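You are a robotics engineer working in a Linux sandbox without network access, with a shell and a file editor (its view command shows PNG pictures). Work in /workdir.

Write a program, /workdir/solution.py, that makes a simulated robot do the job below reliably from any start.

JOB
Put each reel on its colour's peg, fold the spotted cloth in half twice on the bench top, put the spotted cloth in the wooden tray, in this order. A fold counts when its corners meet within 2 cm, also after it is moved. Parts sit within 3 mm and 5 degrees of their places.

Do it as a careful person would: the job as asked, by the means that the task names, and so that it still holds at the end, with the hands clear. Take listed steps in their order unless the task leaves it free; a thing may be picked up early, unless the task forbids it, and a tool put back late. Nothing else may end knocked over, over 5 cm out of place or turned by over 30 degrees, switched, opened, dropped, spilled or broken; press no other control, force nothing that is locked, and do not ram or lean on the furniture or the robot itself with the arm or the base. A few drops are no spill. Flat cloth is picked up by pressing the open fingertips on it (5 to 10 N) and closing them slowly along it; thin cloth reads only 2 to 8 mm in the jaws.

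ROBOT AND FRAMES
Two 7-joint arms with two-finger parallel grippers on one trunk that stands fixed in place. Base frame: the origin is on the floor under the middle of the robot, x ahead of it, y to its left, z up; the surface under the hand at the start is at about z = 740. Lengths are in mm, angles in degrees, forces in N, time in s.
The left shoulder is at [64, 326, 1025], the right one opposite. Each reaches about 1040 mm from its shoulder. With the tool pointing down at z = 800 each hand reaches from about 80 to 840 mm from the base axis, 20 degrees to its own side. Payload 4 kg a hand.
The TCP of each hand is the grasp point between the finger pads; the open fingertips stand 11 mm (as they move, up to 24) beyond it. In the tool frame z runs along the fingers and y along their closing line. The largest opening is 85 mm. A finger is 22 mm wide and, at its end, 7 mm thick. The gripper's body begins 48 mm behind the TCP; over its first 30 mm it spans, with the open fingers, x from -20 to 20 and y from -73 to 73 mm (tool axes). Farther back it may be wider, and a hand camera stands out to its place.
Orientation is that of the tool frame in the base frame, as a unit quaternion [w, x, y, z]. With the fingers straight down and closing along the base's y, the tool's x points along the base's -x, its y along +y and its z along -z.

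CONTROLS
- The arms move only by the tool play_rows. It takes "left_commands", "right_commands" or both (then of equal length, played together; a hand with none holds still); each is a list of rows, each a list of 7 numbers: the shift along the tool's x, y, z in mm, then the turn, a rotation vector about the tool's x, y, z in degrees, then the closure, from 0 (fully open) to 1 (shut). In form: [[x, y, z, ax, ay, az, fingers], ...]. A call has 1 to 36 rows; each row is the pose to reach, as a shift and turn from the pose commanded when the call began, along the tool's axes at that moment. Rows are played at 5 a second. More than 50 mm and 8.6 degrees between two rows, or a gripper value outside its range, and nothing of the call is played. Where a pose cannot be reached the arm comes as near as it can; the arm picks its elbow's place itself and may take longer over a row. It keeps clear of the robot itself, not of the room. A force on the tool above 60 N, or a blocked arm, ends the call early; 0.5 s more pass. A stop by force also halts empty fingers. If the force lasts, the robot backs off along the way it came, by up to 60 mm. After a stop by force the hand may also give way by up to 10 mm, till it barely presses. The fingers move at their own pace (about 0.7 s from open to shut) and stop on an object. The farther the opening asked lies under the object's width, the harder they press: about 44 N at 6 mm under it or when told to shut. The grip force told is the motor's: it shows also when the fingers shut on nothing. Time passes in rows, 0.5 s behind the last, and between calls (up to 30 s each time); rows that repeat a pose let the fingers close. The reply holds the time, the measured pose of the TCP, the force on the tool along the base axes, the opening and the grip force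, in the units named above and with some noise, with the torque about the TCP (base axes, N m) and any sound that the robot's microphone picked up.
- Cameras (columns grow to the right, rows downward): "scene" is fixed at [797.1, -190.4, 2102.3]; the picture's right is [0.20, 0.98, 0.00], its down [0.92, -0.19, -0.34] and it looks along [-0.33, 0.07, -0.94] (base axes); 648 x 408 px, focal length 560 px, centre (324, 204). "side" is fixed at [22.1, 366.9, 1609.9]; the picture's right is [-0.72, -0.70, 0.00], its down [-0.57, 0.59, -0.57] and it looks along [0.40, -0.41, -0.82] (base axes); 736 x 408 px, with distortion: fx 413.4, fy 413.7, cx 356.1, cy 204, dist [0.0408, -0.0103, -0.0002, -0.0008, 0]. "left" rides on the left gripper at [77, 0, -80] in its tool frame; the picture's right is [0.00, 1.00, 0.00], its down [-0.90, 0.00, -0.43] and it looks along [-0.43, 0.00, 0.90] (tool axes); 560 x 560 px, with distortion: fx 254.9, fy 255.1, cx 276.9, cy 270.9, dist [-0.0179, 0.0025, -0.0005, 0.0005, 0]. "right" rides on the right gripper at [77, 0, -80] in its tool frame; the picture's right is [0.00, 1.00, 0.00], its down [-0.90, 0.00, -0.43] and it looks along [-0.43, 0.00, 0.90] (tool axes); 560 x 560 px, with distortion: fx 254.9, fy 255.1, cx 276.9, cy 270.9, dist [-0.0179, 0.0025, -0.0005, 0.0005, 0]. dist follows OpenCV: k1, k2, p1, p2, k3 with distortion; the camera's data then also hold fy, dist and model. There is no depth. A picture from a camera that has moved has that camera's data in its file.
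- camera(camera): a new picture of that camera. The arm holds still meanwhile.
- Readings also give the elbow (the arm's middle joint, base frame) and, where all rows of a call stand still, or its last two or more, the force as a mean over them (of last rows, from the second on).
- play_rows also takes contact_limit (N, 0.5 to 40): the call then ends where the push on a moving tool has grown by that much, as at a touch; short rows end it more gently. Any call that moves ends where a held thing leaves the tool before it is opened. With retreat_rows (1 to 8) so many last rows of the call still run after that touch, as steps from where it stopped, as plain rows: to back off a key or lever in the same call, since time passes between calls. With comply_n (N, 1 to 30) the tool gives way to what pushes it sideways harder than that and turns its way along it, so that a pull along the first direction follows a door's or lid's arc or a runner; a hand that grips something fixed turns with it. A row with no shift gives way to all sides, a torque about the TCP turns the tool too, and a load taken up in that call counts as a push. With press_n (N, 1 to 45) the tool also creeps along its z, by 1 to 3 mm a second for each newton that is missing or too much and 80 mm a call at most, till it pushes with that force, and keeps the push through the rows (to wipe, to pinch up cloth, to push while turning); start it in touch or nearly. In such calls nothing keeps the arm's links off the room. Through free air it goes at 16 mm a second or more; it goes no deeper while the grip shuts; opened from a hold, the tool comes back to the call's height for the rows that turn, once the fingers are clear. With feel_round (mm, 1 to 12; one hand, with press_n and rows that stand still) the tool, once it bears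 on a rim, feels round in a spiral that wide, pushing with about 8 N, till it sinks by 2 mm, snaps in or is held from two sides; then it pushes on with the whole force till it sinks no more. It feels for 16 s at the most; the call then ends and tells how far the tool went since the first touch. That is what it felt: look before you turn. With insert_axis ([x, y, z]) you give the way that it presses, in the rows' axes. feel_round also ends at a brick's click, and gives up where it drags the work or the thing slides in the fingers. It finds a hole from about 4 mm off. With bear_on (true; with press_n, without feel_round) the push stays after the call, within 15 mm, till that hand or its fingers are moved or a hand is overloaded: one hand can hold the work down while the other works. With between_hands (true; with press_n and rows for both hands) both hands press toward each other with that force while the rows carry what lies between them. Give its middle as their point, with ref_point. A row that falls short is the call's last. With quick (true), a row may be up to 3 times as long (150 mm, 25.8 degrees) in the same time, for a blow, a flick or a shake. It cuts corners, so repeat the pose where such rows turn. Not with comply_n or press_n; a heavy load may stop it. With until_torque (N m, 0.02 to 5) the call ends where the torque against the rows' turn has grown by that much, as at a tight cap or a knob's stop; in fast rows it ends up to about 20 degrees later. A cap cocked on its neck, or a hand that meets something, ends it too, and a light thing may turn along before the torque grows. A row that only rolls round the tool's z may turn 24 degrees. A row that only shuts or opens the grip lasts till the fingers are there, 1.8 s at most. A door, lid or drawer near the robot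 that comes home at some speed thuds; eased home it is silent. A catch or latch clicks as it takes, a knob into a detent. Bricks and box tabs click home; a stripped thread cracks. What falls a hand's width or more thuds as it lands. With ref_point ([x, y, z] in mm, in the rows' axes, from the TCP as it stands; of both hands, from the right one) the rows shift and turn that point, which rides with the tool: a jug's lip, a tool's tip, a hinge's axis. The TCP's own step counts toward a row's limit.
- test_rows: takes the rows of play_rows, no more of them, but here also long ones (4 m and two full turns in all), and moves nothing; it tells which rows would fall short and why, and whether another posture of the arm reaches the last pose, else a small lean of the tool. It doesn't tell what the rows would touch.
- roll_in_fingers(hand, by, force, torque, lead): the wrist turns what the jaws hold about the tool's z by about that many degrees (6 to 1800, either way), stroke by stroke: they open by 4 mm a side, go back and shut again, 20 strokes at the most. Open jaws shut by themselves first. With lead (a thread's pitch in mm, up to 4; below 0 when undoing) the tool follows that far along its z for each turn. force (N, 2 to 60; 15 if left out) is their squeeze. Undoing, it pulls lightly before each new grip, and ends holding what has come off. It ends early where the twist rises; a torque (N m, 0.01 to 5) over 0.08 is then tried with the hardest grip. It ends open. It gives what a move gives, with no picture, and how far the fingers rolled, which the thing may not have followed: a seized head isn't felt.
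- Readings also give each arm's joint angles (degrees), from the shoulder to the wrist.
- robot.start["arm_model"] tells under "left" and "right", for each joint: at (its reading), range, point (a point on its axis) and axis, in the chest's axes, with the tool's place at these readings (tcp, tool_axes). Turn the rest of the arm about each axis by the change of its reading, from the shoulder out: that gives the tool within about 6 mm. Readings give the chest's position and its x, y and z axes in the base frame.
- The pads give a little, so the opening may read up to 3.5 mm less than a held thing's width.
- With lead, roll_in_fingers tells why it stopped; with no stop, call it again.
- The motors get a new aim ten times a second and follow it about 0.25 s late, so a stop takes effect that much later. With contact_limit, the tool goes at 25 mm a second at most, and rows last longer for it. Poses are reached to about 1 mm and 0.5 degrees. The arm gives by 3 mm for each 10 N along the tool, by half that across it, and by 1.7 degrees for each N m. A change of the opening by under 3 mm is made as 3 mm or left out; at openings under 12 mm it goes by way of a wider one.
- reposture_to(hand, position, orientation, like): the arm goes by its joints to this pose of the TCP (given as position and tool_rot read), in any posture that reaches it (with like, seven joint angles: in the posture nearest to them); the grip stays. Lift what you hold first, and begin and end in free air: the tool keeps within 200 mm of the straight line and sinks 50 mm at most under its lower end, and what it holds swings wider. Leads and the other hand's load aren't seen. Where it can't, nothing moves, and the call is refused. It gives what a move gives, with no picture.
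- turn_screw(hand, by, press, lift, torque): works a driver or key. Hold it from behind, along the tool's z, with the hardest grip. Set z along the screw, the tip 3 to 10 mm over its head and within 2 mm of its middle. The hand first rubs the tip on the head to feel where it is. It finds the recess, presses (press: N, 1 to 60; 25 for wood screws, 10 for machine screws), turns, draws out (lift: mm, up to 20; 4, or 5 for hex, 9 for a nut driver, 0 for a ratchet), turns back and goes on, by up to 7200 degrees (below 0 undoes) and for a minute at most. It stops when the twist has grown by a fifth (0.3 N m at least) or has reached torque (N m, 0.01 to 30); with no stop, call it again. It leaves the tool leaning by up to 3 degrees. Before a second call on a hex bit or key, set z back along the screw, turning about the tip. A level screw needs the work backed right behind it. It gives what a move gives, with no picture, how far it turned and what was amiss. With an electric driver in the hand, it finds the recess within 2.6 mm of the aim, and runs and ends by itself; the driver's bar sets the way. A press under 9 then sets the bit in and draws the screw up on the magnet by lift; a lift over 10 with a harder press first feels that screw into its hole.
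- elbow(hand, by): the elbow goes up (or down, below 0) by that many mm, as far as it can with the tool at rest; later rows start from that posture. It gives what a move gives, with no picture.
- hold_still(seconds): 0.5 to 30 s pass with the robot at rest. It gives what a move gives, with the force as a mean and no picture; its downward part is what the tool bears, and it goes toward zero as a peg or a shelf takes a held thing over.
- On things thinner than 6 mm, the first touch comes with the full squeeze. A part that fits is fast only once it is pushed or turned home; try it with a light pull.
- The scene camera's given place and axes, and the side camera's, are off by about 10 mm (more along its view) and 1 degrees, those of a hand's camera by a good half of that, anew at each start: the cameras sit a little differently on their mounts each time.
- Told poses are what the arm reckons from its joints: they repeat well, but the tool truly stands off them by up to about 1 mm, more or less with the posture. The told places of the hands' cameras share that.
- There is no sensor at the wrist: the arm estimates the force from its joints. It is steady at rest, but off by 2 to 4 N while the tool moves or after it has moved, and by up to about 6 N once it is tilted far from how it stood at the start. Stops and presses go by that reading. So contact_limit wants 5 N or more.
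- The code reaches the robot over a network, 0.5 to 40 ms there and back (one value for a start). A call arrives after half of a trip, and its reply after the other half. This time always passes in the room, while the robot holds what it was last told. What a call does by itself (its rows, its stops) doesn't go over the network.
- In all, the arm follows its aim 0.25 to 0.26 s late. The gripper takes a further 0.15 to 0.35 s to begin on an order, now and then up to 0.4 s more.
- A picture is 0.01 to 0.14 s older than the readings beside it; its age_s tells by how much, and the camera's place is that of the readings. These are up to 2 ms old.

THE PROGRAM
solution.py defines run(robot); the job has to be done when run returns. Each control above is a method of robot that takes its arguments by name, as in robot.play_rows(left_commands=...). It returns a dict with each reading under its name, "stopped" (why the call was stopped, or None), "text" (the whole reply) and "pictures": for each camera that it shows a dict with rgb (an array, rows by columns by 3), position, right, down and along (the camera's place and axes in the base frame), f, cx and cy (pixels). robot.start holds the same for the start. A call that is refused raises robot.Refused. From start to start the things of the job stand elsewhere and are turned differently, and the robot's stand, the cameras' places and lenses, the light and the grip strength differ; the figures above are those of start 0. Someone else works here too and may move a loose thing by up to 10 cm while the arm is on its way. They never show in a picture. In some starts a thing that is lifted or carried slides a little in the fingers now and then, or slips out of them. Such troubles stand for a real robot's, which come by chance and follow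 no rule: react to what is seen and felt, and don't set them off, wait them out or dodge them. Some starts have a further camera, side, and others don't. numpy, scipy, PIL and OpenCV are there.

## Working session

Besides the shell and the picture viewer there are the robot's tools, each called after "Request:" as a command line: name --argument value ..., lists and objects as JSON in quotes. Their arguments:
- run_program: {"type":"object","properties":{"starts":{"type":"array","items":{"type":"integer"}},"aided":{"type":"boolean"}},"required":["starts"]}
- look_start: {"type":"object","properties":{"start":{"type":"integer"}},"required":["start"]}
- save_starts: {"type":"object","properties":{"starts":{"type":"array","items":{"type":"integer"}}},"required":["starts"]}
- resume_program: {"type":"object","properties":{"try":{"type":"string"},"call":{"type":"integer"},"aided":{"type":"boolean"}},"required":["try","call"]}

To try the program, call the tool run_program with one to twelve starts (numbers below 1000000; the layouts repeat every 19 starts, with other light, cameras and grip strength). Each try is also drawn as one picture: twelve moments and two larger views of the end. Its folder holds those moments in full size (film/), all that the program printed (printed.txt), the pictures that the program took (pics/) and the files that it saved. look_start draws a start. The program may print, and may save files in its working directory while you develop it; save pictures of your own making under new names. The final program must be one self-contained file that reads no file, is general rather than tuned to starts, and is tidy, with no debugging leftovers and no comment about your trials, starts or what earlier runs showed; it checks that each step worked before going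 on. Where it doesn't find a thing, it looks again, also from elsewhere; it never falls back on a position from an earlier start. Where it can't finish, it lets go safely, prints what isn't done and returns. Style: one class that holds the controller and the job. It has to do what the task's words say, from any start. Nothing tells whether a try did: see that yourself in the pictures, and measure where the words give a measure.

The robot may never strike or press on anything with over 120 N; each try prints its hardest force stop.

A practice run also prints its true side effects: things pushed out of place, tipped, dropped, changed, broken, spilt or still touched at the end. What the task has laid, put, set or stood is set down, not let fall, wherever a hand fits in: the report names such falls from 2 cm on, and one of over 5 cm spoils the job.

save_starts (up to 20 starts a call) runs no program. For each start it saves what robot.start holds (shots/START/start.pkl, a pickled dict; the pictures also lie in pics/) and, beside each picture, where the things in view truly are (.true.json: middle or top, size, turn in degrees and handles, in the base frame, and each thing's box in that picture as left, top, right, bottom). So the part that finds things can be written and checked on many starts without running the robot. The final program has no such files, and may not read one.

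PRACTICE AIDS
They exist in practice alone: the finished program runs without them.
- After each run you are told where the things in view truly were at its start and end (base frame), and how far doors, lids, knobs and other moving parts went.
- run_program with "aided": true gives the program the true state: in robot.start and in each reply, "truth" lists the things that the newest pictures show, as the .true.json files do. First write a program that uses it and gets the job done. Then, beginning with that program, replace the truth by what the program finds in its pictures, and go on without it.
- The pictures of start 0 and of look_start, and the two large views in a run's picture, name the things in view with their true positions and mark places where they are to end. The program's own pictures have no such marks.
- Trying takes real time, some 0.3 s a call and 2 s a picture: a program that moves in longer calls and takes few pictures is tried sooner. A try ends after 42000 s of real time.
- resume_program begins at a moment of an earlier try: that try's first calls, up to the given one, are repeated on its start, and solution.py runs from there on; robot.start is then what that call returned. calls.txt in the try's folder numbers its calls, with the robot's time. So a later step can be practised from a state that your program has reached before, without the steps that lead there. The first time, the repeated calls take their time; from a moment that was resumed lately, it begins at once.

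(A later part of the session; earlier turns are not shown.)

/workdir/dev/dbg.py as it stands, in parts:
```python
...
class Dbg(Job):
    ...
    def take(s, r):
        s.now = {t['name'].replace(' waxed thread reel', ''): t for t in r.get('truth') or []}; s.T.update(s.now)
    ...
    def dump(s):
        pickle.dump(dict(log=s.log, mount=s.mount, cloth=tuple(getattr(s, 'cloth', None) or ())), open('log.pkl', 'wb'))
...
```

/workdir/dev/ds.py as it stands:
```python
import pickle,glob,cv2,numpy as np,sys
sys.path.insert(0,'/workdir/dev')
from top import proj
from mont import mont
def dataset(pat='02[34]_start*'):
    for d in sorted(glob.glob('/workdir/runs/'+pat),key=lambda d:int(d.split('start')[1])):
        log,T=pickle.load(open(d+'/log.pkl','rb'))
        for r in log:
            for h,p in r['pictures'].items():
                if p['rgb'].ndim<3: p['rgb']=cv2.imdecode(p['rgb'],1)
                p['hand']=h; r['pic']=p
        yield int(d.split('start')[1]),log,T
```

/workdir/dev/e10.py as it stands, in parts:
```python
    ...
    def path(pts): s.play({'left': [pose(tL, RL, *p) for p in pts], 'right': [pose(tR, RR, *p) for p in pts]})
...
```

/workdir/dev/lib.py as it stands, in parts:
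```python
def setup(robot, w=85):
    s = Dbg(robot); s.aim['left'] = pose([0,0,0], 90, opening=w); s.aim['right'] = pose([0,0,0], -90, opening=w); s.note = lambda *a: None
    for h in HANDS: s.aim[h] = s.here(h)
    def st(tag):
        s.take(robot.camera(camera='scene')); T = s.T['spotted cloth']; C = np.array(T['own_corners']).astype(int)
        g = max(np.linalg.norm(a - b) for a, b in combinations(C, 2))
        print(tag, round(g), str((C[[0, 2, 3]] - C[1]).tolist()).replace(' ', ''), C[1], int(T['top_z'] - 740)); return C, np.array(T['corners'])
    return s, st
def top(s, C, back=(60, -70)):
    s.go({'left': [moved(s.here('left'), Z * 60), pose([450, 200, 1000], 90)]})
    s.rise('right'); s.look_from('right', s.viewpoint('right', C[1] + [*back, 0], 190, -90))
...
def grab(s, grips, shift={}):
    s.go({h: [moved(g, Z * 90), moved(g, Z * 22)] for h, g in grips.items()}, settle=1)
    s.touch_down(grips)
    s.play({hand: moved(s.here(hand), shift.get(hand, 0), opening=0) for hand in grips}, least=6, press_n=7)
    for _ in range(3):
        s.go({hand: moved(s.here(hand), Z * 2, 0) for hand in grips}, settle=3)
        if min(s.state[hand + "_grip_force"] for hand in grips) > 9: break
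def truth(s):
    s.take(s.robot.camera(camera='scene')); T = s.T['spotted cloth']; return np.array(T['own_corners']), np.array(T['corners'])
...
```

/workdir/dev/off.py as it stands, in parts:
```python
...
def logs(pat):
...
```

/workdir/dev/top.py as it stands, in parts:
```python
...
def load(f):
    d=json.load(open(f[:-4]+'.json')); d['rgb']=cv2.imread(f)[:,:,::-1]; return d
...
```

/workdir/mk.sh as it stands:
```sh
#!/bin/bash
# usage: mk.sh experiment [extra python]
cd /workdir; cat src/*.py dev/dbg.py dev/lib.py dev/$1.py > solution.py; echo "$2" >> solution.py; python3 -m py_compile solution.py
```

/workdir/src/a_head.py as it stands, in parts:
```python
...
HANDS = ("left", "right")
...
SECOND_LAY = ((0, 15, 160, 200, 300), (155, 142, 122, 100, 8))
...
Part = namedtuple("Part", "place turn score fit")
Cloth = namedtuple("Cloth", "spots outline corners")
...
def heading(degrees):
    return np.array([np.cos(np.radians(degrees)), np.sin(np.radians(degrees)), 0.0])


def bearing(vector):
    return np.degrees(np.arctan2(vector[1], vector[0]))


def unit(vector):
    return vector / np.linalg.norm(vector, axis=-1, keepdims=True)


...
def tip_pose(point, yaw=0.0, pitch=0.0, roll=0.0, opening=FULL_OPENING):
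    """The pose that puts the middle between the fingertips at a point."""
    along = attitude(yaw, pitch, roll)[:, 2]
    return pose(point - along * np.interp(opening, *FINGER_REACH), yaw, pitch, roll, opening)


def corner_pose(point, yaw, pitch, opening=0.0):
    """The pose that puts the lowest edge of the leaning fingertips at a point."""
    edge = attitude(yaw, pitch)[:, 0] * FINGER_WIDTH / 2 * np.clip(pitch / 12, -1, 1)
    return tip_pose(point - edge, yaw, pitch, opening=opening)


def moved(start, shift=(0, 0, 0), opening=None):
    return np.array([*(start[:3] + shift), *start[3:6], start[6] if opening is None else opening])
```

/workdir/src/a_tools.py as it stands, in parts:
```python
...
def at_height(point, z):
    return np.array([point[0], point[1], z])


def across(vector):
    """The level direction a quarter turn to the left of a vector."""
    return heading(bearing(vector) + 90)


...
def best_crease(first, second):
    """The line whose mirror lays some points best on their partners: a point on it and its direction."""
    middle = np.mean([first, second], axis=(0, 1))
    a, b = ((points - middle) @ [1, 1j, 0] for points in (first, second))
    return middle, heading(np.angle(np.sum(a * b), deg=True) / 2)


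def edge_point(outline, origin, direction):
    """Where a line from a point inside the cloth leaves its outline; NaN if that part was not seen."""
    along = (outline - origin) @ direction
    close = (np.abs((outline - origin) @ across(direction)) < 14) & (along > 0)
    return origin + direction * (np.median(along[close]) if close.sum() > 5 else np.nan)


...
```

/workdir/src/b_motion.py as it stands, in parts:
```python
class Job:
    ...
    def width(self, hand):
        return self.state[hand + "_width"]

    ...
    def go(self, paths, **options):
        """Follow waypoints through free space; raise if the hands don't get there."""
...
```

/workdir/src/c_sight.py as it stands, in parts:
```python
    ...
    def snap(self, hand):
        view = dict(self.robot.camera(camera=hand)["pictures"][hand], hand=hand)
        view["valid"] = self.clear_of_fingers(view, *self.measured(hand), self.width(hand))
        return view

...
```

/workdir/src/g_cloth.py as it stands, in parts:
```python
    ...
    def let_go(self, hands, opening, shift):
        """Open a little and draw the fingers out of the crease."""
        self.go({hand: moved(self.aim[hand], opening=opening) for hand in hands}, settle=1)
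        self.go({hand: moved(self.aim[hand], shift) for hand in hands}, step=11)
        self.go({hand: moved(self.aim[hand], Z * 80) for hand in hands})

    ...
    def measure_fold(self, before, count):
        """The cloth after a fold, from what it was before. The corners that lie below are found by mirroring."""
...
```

View /workdir/view/a.png

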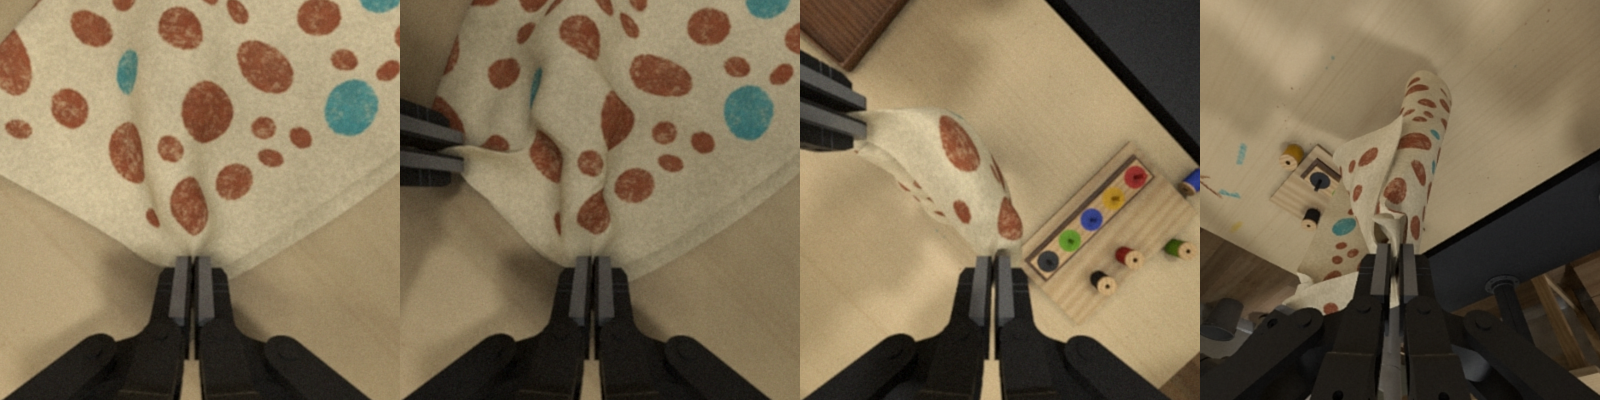

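```bash
cd /workdir && cat > dev/emb.py <<'EOF'
import sys,pickle,base64,numpy as np
L=pickle.load(open(f'/workdir/runs/{sys.argv[1]}/log.pkl','rb')); T={}
for v in L['log']: T.update(v['truth'])
c=[np.array(a) for a in L['cloth']]; c[1]=c[1][::2]
print('EMB =',dict(mount={h:np.round(m,3).tolist() for h,m in L['mount'].items()},cloth=[np.round(a,1).tolist() for a in c],stand=T['reel stand']['centre'],tray=T['wooden tray']['centre'],yaw=T['wooden tray'].get('yaw',T['wooden tray'].get('turn'))))
EOF
python3 dev/emb.py 039_start3 > dev/emb3.py; tail -c 150 dev/emb3.py
cat >> dev/lib.py <<'EOF'
def restore(s):
    s.mount = {h: np.array(m) for h, m in EMB['mount'].items()}; s.cloth = Cloth(*map(np.array, EMB['cloth'])); s.reels = {}
    s.stand = Part(np.array(EMB['stand']), Rotation.identity(), 0, 0); s.tray = Part(np.array(EMB['tray']), Rotation.identity(), 0, 0)
    s.take(s.robot.camera(camera='scene')); s.cloth_middle = np.array(s.T['spotted cloth']['centre'])
EOF
cat > dev/x_i.py <<'EOF'
P = dict(B=3, RB=6, IN=5, T=-4, W=40, RT=30, RIN=0, SPREAD=0)
def run(robot):
    s, st = setup(robot); restore(s); globals().update(P)
    try:
        strip = s.strip = s.measure_fold(s.cloth, 1); C, _ = truth(s)
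        middle, left = best_crease(C[[0, 1]], C[[3, 2]]); left = left * np.sign(left[1]); ahead = -across(left); yaw = bearing(left)
        middle = at_height(middle - 90 * left, 740)
        a = edge_point(strip.outline, middle + B * ahead, left) - IN * left; b = edge_point(strip.outline, middle + RB * ahead, -left) + RIN * left
        def L(p, yaw, w=0): return corner_pose(p, yaw, -T, w) if T > 0 else tip_pose(p + heading(yaw) * 11, yaw, -T, 0, w)
        def R(p, yaw, w=0): return corner_pose(p, yaw - 180, -RT, w)
        grips = {'left': L(a, yaw, W), 'right': R(b, yaw, 40)}
        s.go({'right': moved(grips['right'], Z * 100)})
        grab(s, grips); st(f"pinched {s.width('left')} {s.width('right')}"); s.snap('left')
        middle, half = (a + b) / 2, np.linalg.norm(a - b) / 2 + SPREAD
        def follow(way, **k): s.go({'left': [L(p + half * heading(y), y) for p, y in way], 'right': [R(p - half * heading(y), y) for p, y in way]}, **k)
        start = np.array([620, -25 - half, 740.]); topz = SECOND_LAY[1][0]
        follow([(middle + Z * topz, bearing(a - b))], step=15, settle=3); st(f"hang {s.width('left')}"); s.snap('left')
        follow([(start + Z * (topz + 3), 90)], step=25, settle=3)
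        follow([(start - X * d + Z * np.interp(d, *SECOND_LAY), 90) for d in np.linspace(15, SECOND_LAY[0][-1], 20)], step=30); st('laid'); s.snap('left')
        s.let_go(HANDS, 22, Z * 37 - X * 25); C, _ = st('end'); top(s, C, (-70, -70))
    finally: s.dump()
EOF
./mk.sh x_i "$(cat dev/emb3.py)"
```

```text
[295.0, -366.5, 741.5], [594.3, -397.0, 741.5], [619.9, -34.7, 741.5]]], 'stand': [385.0, 60.0, 771.0], 'tray': [384.0, -513.0, 752.0], 'yaw': -85.0}
```

Request:
resume_program --try "039_start3" --call 68 --aided true

```text
start 3: the program ran to its end; ended at 159 s after 29 calls; force stops 0; side effects: none; picture: runs/056_start3/film.png
truly, at the start (base frame, mm): red waxed thread reel middle [385.0, 145.0, 769.0], turned -90.0 degrees; yellow waxed thread reel middle [543.0, 57.0, 760.0], turned -76.0 degrees; blue waxed thread reel middle [217.0, 138.0, 754.0], turned -93.0 degrees; green waxed thread reel middle [313.0, 200.0, 760.0], turned -44.0 degrees; black waxed thread reel middle [444.0, 145.0, 769.0], turned -90.0 degrees; spotted cloth middle [462.0, -204.0, 741.0], its own corners [[321.0, -5.0, 741.0], [295.0, -366.0, 741.0], [594.0, -396.0, 741.0], [620.0, -35.0, 742.0]], 100% lying open; bench top top [585.0, -255.0, 740.0], turned -90.0 degrees; sewing tray top [384.0, -513.0, 745.0], turned -85.0 degrees; reel stand middle [385.0, 60.0, 771.0], turned -90.0 degrees; reel board middle [385.0, 100.0, 747.0], turned -90.0 degrees; wooden tray middle [384.0, -513.0, 752.0], turned -85.0 degrees
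truly, at the end (base frame, mm): red waxed thread reel middle [385.0, 145.0, 769.0], turned -90.0 degrees; yellow waxed thread reel middle [543.0, 57.0, 760.0], turned -76.0 degrees; blue waxed thread reel middle [217.0, 138.0, 754.0], turned -93.0 degrees; green waxed thread reel middle [313.0, 200.0, 760.0], turned -44.0 degrees; black waxed thread reel middle [444.0, 145.0, 769.0], turned -90.0 degrees; spotted cloth middle [378.0, -113.0, 744.0], its own corners [[444.0, -12.0, 741.0], [448.0, -24.0, 743.0], [451.0, -29.0, 744.0], [443.0, -28.0, 748.0]], 27% lying open; bench top top [585.0, -255.0, 740.0], turned -90.0 degrees; sewing tray top [384.0, -513.0, 745.0], turned -85.0 degrees; reel stand middle [385.0, 60.0, 771.0], turned -90.0 degrees; reel board middle [385.0, 100.0, 747.0], turned -90.0 degrees; wooden tray middle [384.0, -513.0, 752.0], turned -85.0 degrees
pinched 1.9 3.3 271 [[-9,5,1],[262,-3,0],[255,-3,3]] [ 287 -164  741] 29
hang 1.9 29 [[-15,11,-2],[4,-2,-1],[8,1,13]] [ 419 -169  761] 174
laid 19 [[-5,12,-2],[2,-5,1],[-5,-4,5]] [450 -23 743] 32
end 19 [[-4,12,-2],[3,-5,1],[-5,-4,5]] [448 -24 743] 22
```

```bash
cd /workdir && cat > dev/t5.py <<'EOF'
import sys; sys.path.insert(0,'/workdir/dev')
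from off import *
for n,s,L in logs('039_start[35]'):
    C=s.cloth.corners; O=s.cloth.outline
    ahead=unit(C[3]-C[0]+C[2]-C[1]); left=across(ahead)
    for name,a,b,d in (('near edge (left->right), +x',0,1,ahead),('far edge, +x',3,2,ahead),('left edge (near->far), +y',0,3,left),('right edge, +y',1,2,left)):
        u=unit(C[b]-C[a]); nrm=across(u)*np.sign(across(u)@d); t=(O-C[a])@u/np.linalg.norm(C[b]-C[a]); e=(O-C[a])@nrm
        print(n,name,np.array([np.median(e[(abs(t-k)<.02)&(abs(e)<18)]) for k in np.linspace(0.02,0.98,13)]))
EOF
python3 dev/t5.py; sed -n '36,52p' runs/039_start3/calls.txt | tr '\n' ';'
```

```text
3 near edge (left->right), +x [ 5.5  0.9  4.4  9.4 11.2  9.9  8.   7.6  7.8  5.9  1.6 -1.4  0.1]
3 far edge, +x [-3.6  4.1  4.6  5.   7.1 10.2 10.9  7.6  3.6  1.   1.3  1.7 -2.4]
3 left edge (near->far), +y [-5.9 -2.7 -4.9 -5.9 -5.7 -5.  -4.9 -5.8 -7.2 -8.  -6.9 -4.5 -0.9]
3 right edge, +y [ 0.6  1.7  2.   1.3 -1.1 -3.9 -5.2 -5.  -3.1 -0.8  1.2  1.   1.3]
5 near edge (left->right), +x [ 5.4  1.3  4.7  9.5 11.4 10.1  8.   7.4  7.5  5.6  1.2 -1.5  0.5]
5 far edge, +x [-1.8  3.5  4.3  4.6  6.5  9.5 10.   7.   2.6  0.2  0.5  0.7 -4.8]
5 left edge (near->far), +y [-5.4 -2.5 -4.4 -5.6 -5.2 -4.9 -5.1 -6.2 -7.3 -8.1 -7.2 -4.8 -1.2]
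5 right edge, +y [ 0.6  1.6  1.9  0.9 -1.2 -3.8 -5.1 -4.6 -2.8 -0.3  0.7  1.   4.5]
36 58.8 s play_rows;37 58.8 s camera;38 62.3 s play_rows;39 62.3 s camera;40 69.3 s play_rows;41 70.5 s play_rows;42 72.3 s play_rows;43 72.3 s camera;44 76.0 s play_rows;45 76.0 s camera;46 79.0 s play_rows;47 79.0 s camera;48 82.6 s play_rows;49 82.6 s camera;50 87.3 s play_rows;51 87.3 s camera;52 87.4 s camera;
```

```bash
cd /workdir && wc -l src/*.py dev/*.py && cat src/a_head.py src/a_tools.py src/b_motion.py
```

```text
    94 src/a_head.py
   192 src/a_tools.py
   107 src/b_motion.py
   174 src/c_sight.py
   125 src/d_parts.py
    40 src/e_survey.py
   266 src/f_reels.py
   172 src/g_cloth.py
     6 dev/all.py
   107 dev/base.py
    20 dev/dbg.py
    12 dev/ds.py
    26 dev/e1.py
    22 dev/e10.py
    33 dev/e11.py
    12 dev/e12.py
    25 dev/e2.py
    26 dev/e3.py
    15 dev/e4.py
    24 dev/e5.py
    24 dev/e6.py
    20 dev/e7.py
    18 dev/e8.py
    36 dev/e9.py
     5 dev/emb.py
     1 dev/emb3.py
     2 dev/keys.py
    26 dev/kin.py
    12 dev/last.py
    34 dev/lib.py
    15 dev/mont.py
    11 dev/multi.py
    23 dev/off.py
    17 dev/ov.py
    14 dev/ov2.py
    12 dev/own.py
    16 dev/own2.py
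    13 dev/pk.py
     6 dev/reach.py
    10 dev/sheet.py
    12 dev/side.py
    13 dev/t1.py
    16 dev/t2.py
    21 dev/t3.py
     8 dev/t4.py
     8 dev/t5.py
    18 dev/top.py
    29 dev/x_c.py
    94 dev/x_cloth.py
    32 dev/x_data.py
    35 dev/x_fold.py
    15 dev/x_g.py
    21 dev/x_i.py
    19 dev/x_p.py
    10 dev/x_r.py
    18 dev/x_reels.py
    20 dev/x_s.py
    12 dev/x_stand.py
    23 dev/x_t.py
     8 dev/zoom.py
  2245 total
"""Put the reels on their pegs, fold the spotted cloth twice and lay it in the tray."""
from collections import namedtuple
from itertools import combinations, product

import cv2
import numpy as np
from scipy import ndimage
from scipy.optimize import least_squares
from scipy.sparse.csgraph import connected_components
from scipy.spatial import cKDTree
from scipy.spatial.transform import Rotation

X, Y, Z = np.eye(3)
HANDS = ("left", "right")
SIDE = {"left": 1, "right": -1}
FULL_OPENING = 85.0
FINGER_REACH = ([0, 20, 30, 40, 50, 60, 70, 85], [24, 23.6, 23, 22.1, 20.7, 18.9, 16.4, 11])
FINGER_WIDTH = 22.0
WRIST_BEHIND_TCP = 310.0
CAMERA_IN_TOOL = np.array([77.0, 0.0, -80.0])
EASY_POSTURE = [-10, 25, -35, 85, 15, 75, 140]
BENCH_Z = 740.0
CLOTH_Z = BENCH_Z + 1.5
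LAYER_Z = (CLOTH_Z, CLOTH_Z + 2.5, CLOTH_Z + 7.0)
COLOURS = ("red", "yellow", "blue", "green", "black")
DARK = len(COLOURS)
REEL_RADIUS, REEL_LENGTH = 14.5, 40.0
PEG_PITCH, PEG_LENGTH = 49.2, 30.0
# Shifts along the tool's x and y, as complex numbers, by which a reel feels for its peg.
PEG_SEARCH = [0] + [radius * np.exp(1j * np.radians(angle + turn)) for radius, turn in ((1.9, 0), (3.3, 30), (3.8, 0))
                    for angle in (0, 180, 60, 240, 300, 120)]
DISC_Z = BENCH_Z + 23.3
BOARD_Z = BENCH_Z + 9.0
TRAY_SIZE, TRAY_Z = (255.0, 225.0), BENCH_Z + 25.0
CARRY_Z = BENCH_Z + 112.0
# Yaw, pitch, height and offset from the cloth's middle of the views that calibrate a hand's camera.
CLOTH_VIEWS = ((30, -7, 400, 0, 0), (80, -28, 300, 20, -80), (100, -7, 200, -100, 120),
               (140, 10, 290, 0, 0), (190, -7, 200, 100, 120), (240, -7, 320, -90, -90))

# The fingertips' way, level and in height, that lays a hanging cloth down folded: first fold, second fold.
FIRST_LAY = ((0, 15, 160, 200, 320), (181, 174, 154, 134, 6))
SECOND_LAY = ((0, 15, 160, 200, 300), (155, 142, 122, 100, 8))
FIRST_BIAS, SECOND_BIAS, SECOND_TWIST = 5.0, 1.0, 0.0
FIRST_INSET, SECOND_INSET = 18.0, 3.0
FIRST_OPENING, SECOND_OPENING = 38.0, 40.0
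SECOND_TILT = 35.0

Part = namedtuple("Part", "place turn score fit")
Cloth = namedtuple("Cloth", "spots outline corners")


def attitude(yaw=0.0, pitch=0.0, roll=0.0):
    """Tool axes. All zero: fingers down, closing along y; pitch leans the fingers away from the camera."""
    turn = Rotation.from_euler("ZYX", [yaw, -pitch, roll], degrees=True)
    return turn.as_matrix() @ np.diag([-1.0, 1.0, -1.0])


def heading(degrees):
    return np.array([np.cos(np.radians(degrees)), np.sin(np.radians(degrees)), 0.0])


def bearing(vector):
    return np.degrees(np.arctan2(vector[1], vector[0]))


def unit(vector):
    return vector / np.linalg.norm(vector, axis=-1, keepdims=True)


def wrap(angle, period=360.0):
    return (angle + period / 2) % period - period / 2


def pose(point, yaw=0.0, pitch=0.0, roll=0.0, opening=FULL_OPENING):
    """A hand's pose: TCP, attitude and opening in one vector, so that poses can be interpolated."""
    return np.array([*point, yaw, pitch, roll, opening], float)


def tip_pose(point, yaw=0.0, pitch=0.0, roll=0.0, opening=FULL_OPENING):
    """The pose that puts the middle between the fingertips at a point."""
    along = attitude(yaw, pitch, roll)[:, 2]
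    return pose(point - along * np.interp(opening, *FINGER_REACH), yaw, pitch, roll, opening)


def corner_pose(point, yaw, pitch, opening=0.0):
    """The pose that puts the lowest edge of the leaning fingertips at a point."""
    edge = attitude(yaw, pitch)[:, 0] * FINGER_WIDTH / 2 * np.clip(pitch / 12, -1, 1)
    return tip_pose(point - edge, yaw, pitch, opening=opening)


def moved(start, shift=(0, 0, 0), opening=None):
    return np.array([*(start[:3] + shift), *start[3:6], start[6] if opening is None else opening])




def flat(vector):
    return np.array([vector[0], vector[1], 0.0])


def at_height(point, z):
    return np.array([point[0], point[1], z])


def across(vector):
    """The level direction a quarter turn to the left of a vector."""
    return heading(bearing(vector) + 90)


def mirrored(points, origin, direction):
    normal = across(direction)
    return points - 2 * np.outer((points - origin) @ normal, normal)


def meeting_point(origins, directions):
    """The point nearest to some lines, and its distance from each."""
    normals = np.eye(3) - directions[:, :, None] * directions[:, None, :]
    point = np.linalg.lstsq(normals.sum(0), np.einsum("nij,nj->i", normals, origins), rcond=None)[0]
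    return point, np.linalg.norm(np.einsum("nij,nj->ni", normals, point - origins), axis=1)


def fitted_line(points):
    middle = points.mean(0)
    return middle, np.linalg.svd(points - middle, full_matrices=False)[2][0]


def blurred(image, sigma):
    return cv2.GaussianBlur(image.astype(np.float32), (0, 0), sigma)


def blueness(rgb):
    """Blue over red: the light's strength drops out, and pale cloth stands out from pale wood."""
    light = np.log(blurred(rgb, 1.2).clip(0) + 3)
    return light[..., 2] - light[..., 0]


def local_level(values, mask, sigma):
    """The mean of the masked values around each pixel."""
    small = [cv2.resize(a.astype(np.float32), None, fx=0.125, fy=0.125, interpolation=cv2.INTER_AREA)
             for a in (values * mask, mask)]
    total, weight = (blurred(a, sigma / 8) + 1e-3 * a.mean() for a in small)
    return cv2.resize(total / np.maximum(weight, 1e-9), values.shape[::-1])


def match_spots(known, seen, least=8):
    """Lay known spots (x, y, signed radius) on seen ones.

    Gives the turn and the shift as complex numbers and the paired indices, or None.
    """
    if min(len(known), len(seen)) < least:
        return None
    a, b = (s[:, 0] + 1j * s[:, 1] for s in (known, seen))
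    alike = np.abs(known[:, 2, None] - seen[:, 2]) < 0.8 + 0.15 * np.abs(seen[:, 2])
    guesses = []
    for m, n in combinations(np.argsort(-np.abs(seen[:, 2]))[:9], 2):
        first, second = np.meshgrid(a[alike[:, m]], a[alike[:, n]])
        fits = np.abs(np.abs(second - first) / abs(b[n] - b[m]) - 1) < 0.15
        turns = (b[n] - b[m]) / (second - first)[fits]
        guesses.extend(zip(turns, b[m] - turns * first[fits]))
    if not guesses:
        return None
    turns, shifts = np.array(guesses).T
    places = (b - shifts[:, None]) / turns[:, None]
    gaps, nearest = cKDTree(known[:, :2]).query(np.stack([places.real, places.imag], axis=-1))
    turn, shift = guesses[np.argmax(np.sum(alike[nearest, np.arange(len(b))] * np.exp(-(gaps / 4) ** 2), axis=1))]
    for limit in (6, 5, 4, 4):
        gaps = np.where(alike, np.abs((turn * a + shift)[:, None] - b), np.inf)
        i = np.flatnonzero(gaps.min(1) < limit)
        j = gaps.argmin(1)[i]
        if len(i) < least:
            return None
        turn = np.vdot(a[i] - a[i].mean(), b[j] - b[j].mean()) / np.sum(np.abs(a[i] - a[i].mean()) ** 2)
        shift = b[j].mean() - turn * a[i].mean()
    turn /= abs(turn)
    return turn, b[j].mean() - turn * a[i].mean(), i, j


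def carried(points, turn, shift):
    """Points of the bench's plane, turned and shifted."""
    places = turn * (points[..., 0] + 1j * points[..., 1]) + shift
    return np.stack([places.real, places.imag, points[..., 2]], axis=-1)


def whole_corners(corners):
    """The corners as a parallelogram. One that is hidden or curled up is put where the others say it is."""
    signs = np.array([[1], [-1], [1], [-1]])
    if np.linalg.norm(np.sum(signs * corners, axis=0)) < 6:
        return corners - signs * np.mean(signs * corners, axis=0)
    choices = []
    for k in range(4):
        a, b, c = (corners[(k + n) % 4] for n in (1, 2, 3))
        if abs(unit(a - b) @ unit(c - b)) < 0.08:
            choices.append((np.linalg.norm(np.cross(a - b, c - b)), np.roll([a + c - b, a, b, c], k, axis=0)))
    return max(choices, key=lambda choice: choice[0])[1] if choices else None


def above(values, limit, width=0.16):
    return np.clip(0.5 + (values - limit) / width, 0, 1)


def colour_maps(rgb, valid):
    """How much each pixel looks like each of the COLOURS, and how dark it is, measured against the wood."""
    light = rgb.sum(2)
    wood = np.median(rgb[valid & (light > np.percentile(light[valid], 60))], axis=0)
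    level = np.log((blurred(rgb, 0.7) + 4) / (wood + 4))
    warm, cool, bright = level[..., 0] - level[..., 1], level[..., 2] - level[..., 1], level.max(2)
    coloured = [above(warm, 0.52, 0.25) * above(cool, -0.55),
                above(0.65 * bright - cool, 0.38, 0.25) * above(warm, -0.06) * above(-warm, -0.5),
                above(cool, 0.44, 0.2) * above(warm, -0.55),
                above(-warm, 0.13) * above(-cool, 0.26)]
    black = np.maximum(above(-bright, 1.1, 0.4), above(-bright, 0.5) * above(cool - warm, 0.2, 0.12))
    black *= above(cool, -0.3) * (1 - np.max(coloured, axis=0))
    return np.dstack([*coloured, black, above(-bright, 0.7, 0.8)]).astype(np.float32)


def ring(radius, z, count, normal, area, channel, gain, cost):
    """Samples of a surface: point, normal (None: outward), area, map, and the score gain * map - cost."""
    around = np.array([heading(a) for a in (np.arange(count) + 0.37 * (z + radius)) * 360 / count])
    normals = around if normal is None else np.tile(normal, (count, 1))
    return np.c_[around * radius + z * Z, normals, np.tile([area / count, channel, gain, cost], (count, 1))]


def reel_shape(colour):
    channel = COLOURS.index(colour)
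    band = 2 * np.pi * REEL_RADIUS * 3.4
    parts = [ring(REEL_RADIUS - 0.8, z, 22, None, band, channel, 2, 1) for z in np.linspace(-15.3, 15.3, 10)]
    for end in (-1, 1):
        z = end * REEL_LENGTH / 2
        parts += [ring(1.5, z, 4, end * Z, 150, DARK, 1, 0), ring(2.6, z, 10, end * Z, 350, DARK, 1, 0),
                  ring(5.5, z, 14, end * Z, 500, DARK, -1, 0),
                  ring(13, z, 16, end * Z, 300, channel, -1, 0)]
    return np.concatenate(parts)


def peg_shape(colour):
    """A peg on its coloured disc, from the disc's middle."""
    channel = COLOURS.index(colour)
    parts = [ring(r, 0, 20, Z, area, channel, gain, 0)
             for r, area, gain in ((11, 150, 1), (16.5, 400, 1), (20, 400, -1), (24, 150, -1))]
    for radius, top, gain in ((2.0, PEG_LENGTH - 1, 1), (6.5, PEG_LENGTH + 3, -1)):
        parts += [ring(radius, z, 8, None, 150, channel, gain, 0) for z in np.linspace(top - 18, top, 6)]
    return np.concatenate(parts)


def stand_shape(colours=COLOURS):
    along = np.eye(10)[0] * PEG_PITCH
    return np.concatenate([peg_shape(colour) + (COLOURS.index(colour) - 2) * along for colour in colours])


def standing_on(axis):
    """The least turn that brings z onto an axis."""
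    return Rotation.align_vectors([axis], [Z])[0]


def hand_surface(opening):
    """Points on the outside of the gripper, in the tool's frame."""
    inner, tip = opening / 2, np.interp(opening, *FINGER_REACH)
    boxes = [((-11, 11), (inner + 1, inner + 8), (tip - 20, tip)), ((-11, 11), (inner + 2, inner + 15), (tip - 40, tip - 22)),
             ((-20, 20), (inner + 4, inner + 30), (-48, tip - 42)), ((-20, 20), (0, 73), (-78, -48)),
             ((-60, -35), (0, 38), (-125, -80)), ((65, 100), (0, 38), (-110, -75)), ((-45, 45), (0, 45), (-260, -125))]
    points = np.array([p for box in boxes for p in product(*(np.linspace(*span, 4) for span in box))])
    return np.r_[points, points * [1, -1, 1]]


def best_crease(first, second):
    """The line whose mirror lays some points best on their partners: a point on it and its direction."""
    middle = np.mean([first, second], axis=(0, 1))
    a, b = ((points - middle) @ [1, 1j, 0] for points in (first, second))
    return middle, heading(np.angle(np.sum(a * b), deg=True) / 2)


def edge_point(outline, origin, direction):
    """Where a line from a point inside the cloth leaves its outline; NaN if that part was not seen."""
    along = (outline - origin) @ direction
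    close = (np.abs((outline - origin) @ across(direction)) < 14) & (along > 0)
    return origin + direction * (np.median(along[close]) if close.sum() > 5 else np.nan)


def tray_shape():
    """The tray's rim, dark inside and pale outside, from the middle of its top."""
    parts = []
    for inset, gain in ((30, 1), (12, 1), (3, 2), (-4, -2), (-14, -2)):
        x, y = np.array(TRAY_SIZE) / 2 - inset
        points = [(a * x, b * y, 0) for t in np.linspace(-0.9, 0.9, 8) for a, b in ((t, 1), (t, -1), (1, t), (-1, t))]
        parts.append(np.c_[points, np.tile([*Z, 100, DARK, gain, 0], (len(points), 1))])
    return np.concatenate(parts)
class Job:
    """Controller and job."""

    class Trouble(Exception):
        """A step could not be done."""

    def __init__(self, robot):
        self.robot = robot
        self.state = robot.start
        chest = np.array(robot.start["chest position"])
        axes = np.array(robot.start["chest axes"])
        self.shoulder = {h: chest + np.array(robot.start["arm_model"][h]["point"][1]) @ axes for h in HANDS}
        self.aim = {h: pose(self.state[h + "_position"]) for h in HANDS}
        self.mount = {h: np.zeros(6) for h in HANDS}

    # ------------------------------------------------------------------ moving

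    def measured(self, hand):
        w, x, y, z = self.state[hand + "_tool_rot"]
        return np.array(self.state[hand + "_position"]), Rotation.from_quat([x, y, z, w]).as_matrix()

    def here(self, hand):
        """The measured pose, with the yaw on the same turn as the last aim and the opening last asked."""
        point, axes = self.measured(hand)
        yaw, pitch, roll = Rotation.from_matrix(axes @ attitude()).as_euler("ZYX", degrees=True)
        last = self.aim[hand]
        return pose(point, last[3] + wrap(yaw - last[3]), -pitch, roll, last[6])

    def width(self, hand):
        return self.state[hand + "_width"]

    def shortfall(self, hand):
        """How far, in mm or degrees, the hand is from its last aim."""
        return np.abs(self.here(hand) - self.aim[hand]).max()

    def rows(self, hand, poses):
        point, axes = self.measured(hand)
        return [[*map(float, (p[:3] - point) @ axes),
                 *map(float, Rotation.from_matrix(axes.T @ attitude(*p[3:6])).as_rotvec(degrees=True)),
                 float(np.clip(1 - p[6] / FULL_OPENING, 0, 1))] for p in poses]

    def sample(self, paths, step, turn, least):
        """Cut the hands' waypoints into rows that keep in step with each other."""
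        knots = np.stack([[self.here(h), *np.atleast_2d(path)] for h, path in paths.items()], axis=1)
        rows = []
        for a, b in zip(knots, knots[1:]):
            count = max(np.linalg.norm((b - a)[:, :3], axis=1).max() / step,
                        np.linalg.norm((b - a)[:, 3:6], axis=1).max() / turn, least)
            rows.extend(np.linspace(a, b, int(np.ceil(count)) + 1)[1:])
        return np.array(rows)

    def play(self, paths, step=40.0, turn=7.0, least=1, settle=0, **options):
        """Follow waypoints. Gives the reason of an early end, or None."""
        rows = self.sample(paths, step, turn, least)
        rows = np.concatenate([rows, rows[-1:].repeat(settle, axis=0)])
        while len(rows):
            turned = np.abs(rows[:, :, 3] - [self.here(h)[3] for h in paths]).max(axis=1)
            count = min(36, np.argmax(turned > 160) or len(rows))
            batch, rows = rows[:count], rows[count:]
            commands = {h + "_commands": self.rows(h, batch[:, i]) for i, h in enumerate(paths)}
            self.state = self.robot.play_rows(**commands, **options)
            for i, hand in enumerate(paths):
                self.aim[hand] = batch[-1, i]
            if self.state["stopped"]:
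                return self.state["stopped"]
            if "out of reach" in self.state["text"] and max(map(self.shortfall, paths)) > 4:
                return "out of reach"
        return None

    def go(self, paths, **options):
        """Follow waypoints through free space; raise if the hands don't get there."""
        stop = self.play(paths, **options)
        for _ in range(2):
            if stop and "left the tool" in stop:
                stop = self.play({h: np.atleast_2d(p)[-1] for h, p in paths.items()}, **options)
        if stop:
            raise self.Trouble(f"a move ended early ({stop})")

    def can_reach(self, paths):
        rows = self.sample(paths, 150.0, 45.0, 1)
        if len(rows) > 36:
            rows = rows[np.linspace(0, len(rows) - 1, 36).round().astype(int)]
        reply = self.robot.test_rows(**{h + "_commands": self.rows(h, rows[:, i]) for i, h in enumerate(paths)})
        return "fall short" not in reply["text"]

    def stretch(self, hand, target):
        """The vector from the shoulder to the wrist at a pose."""
        return target[:3] - attitude(*target[3:6])[:, 2] * WRIST_BEHIND_TCP - self.shoulder[hand]

    def within_reach(self, hand, target):
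        """The pose, shifted level so that the arm is neither stretched nor cramped."""
        arm = self.stretch(hand, target)
        level = np.linalg.norm(arm[:2])
        limit = np.sqrt(max(690.0 ** 2 - arm[2] ** 2, 0))
        return moved(target, np.append(arm[:2], 0) * (np.clip(level, 290, limit) / level - 1))

    def reposture(self, hand, target):
        x, y, z, w = map(float, Rotation.from_matrix(attitude(*target[3:6])).as_quat())
        self.state = self.robot.reposture_to(hand=hand, position=[float(v) for v in target[:3]],
                                             orientation=[w, x, y, z], like=EASY_POSTURE)
        self.aim[hand] = moved(target, opening=self.aim[hand][6])

    def viewpoint(self, hand, point, height, yaw=0.0, pitch=-7.0):
        """A reachable pose from which the camera, at about that height, has a point of the bench well in view."""
        camera = at_height(point, BENCH_Z + height) - heading(yaw) * height * np.tan(np.radians(pitch + 7))
        return self.within_reach(hand, pose(camera - attitude(yaw, pitch) @ CAMERA_IN_TOOL, yaw, pitch))
```

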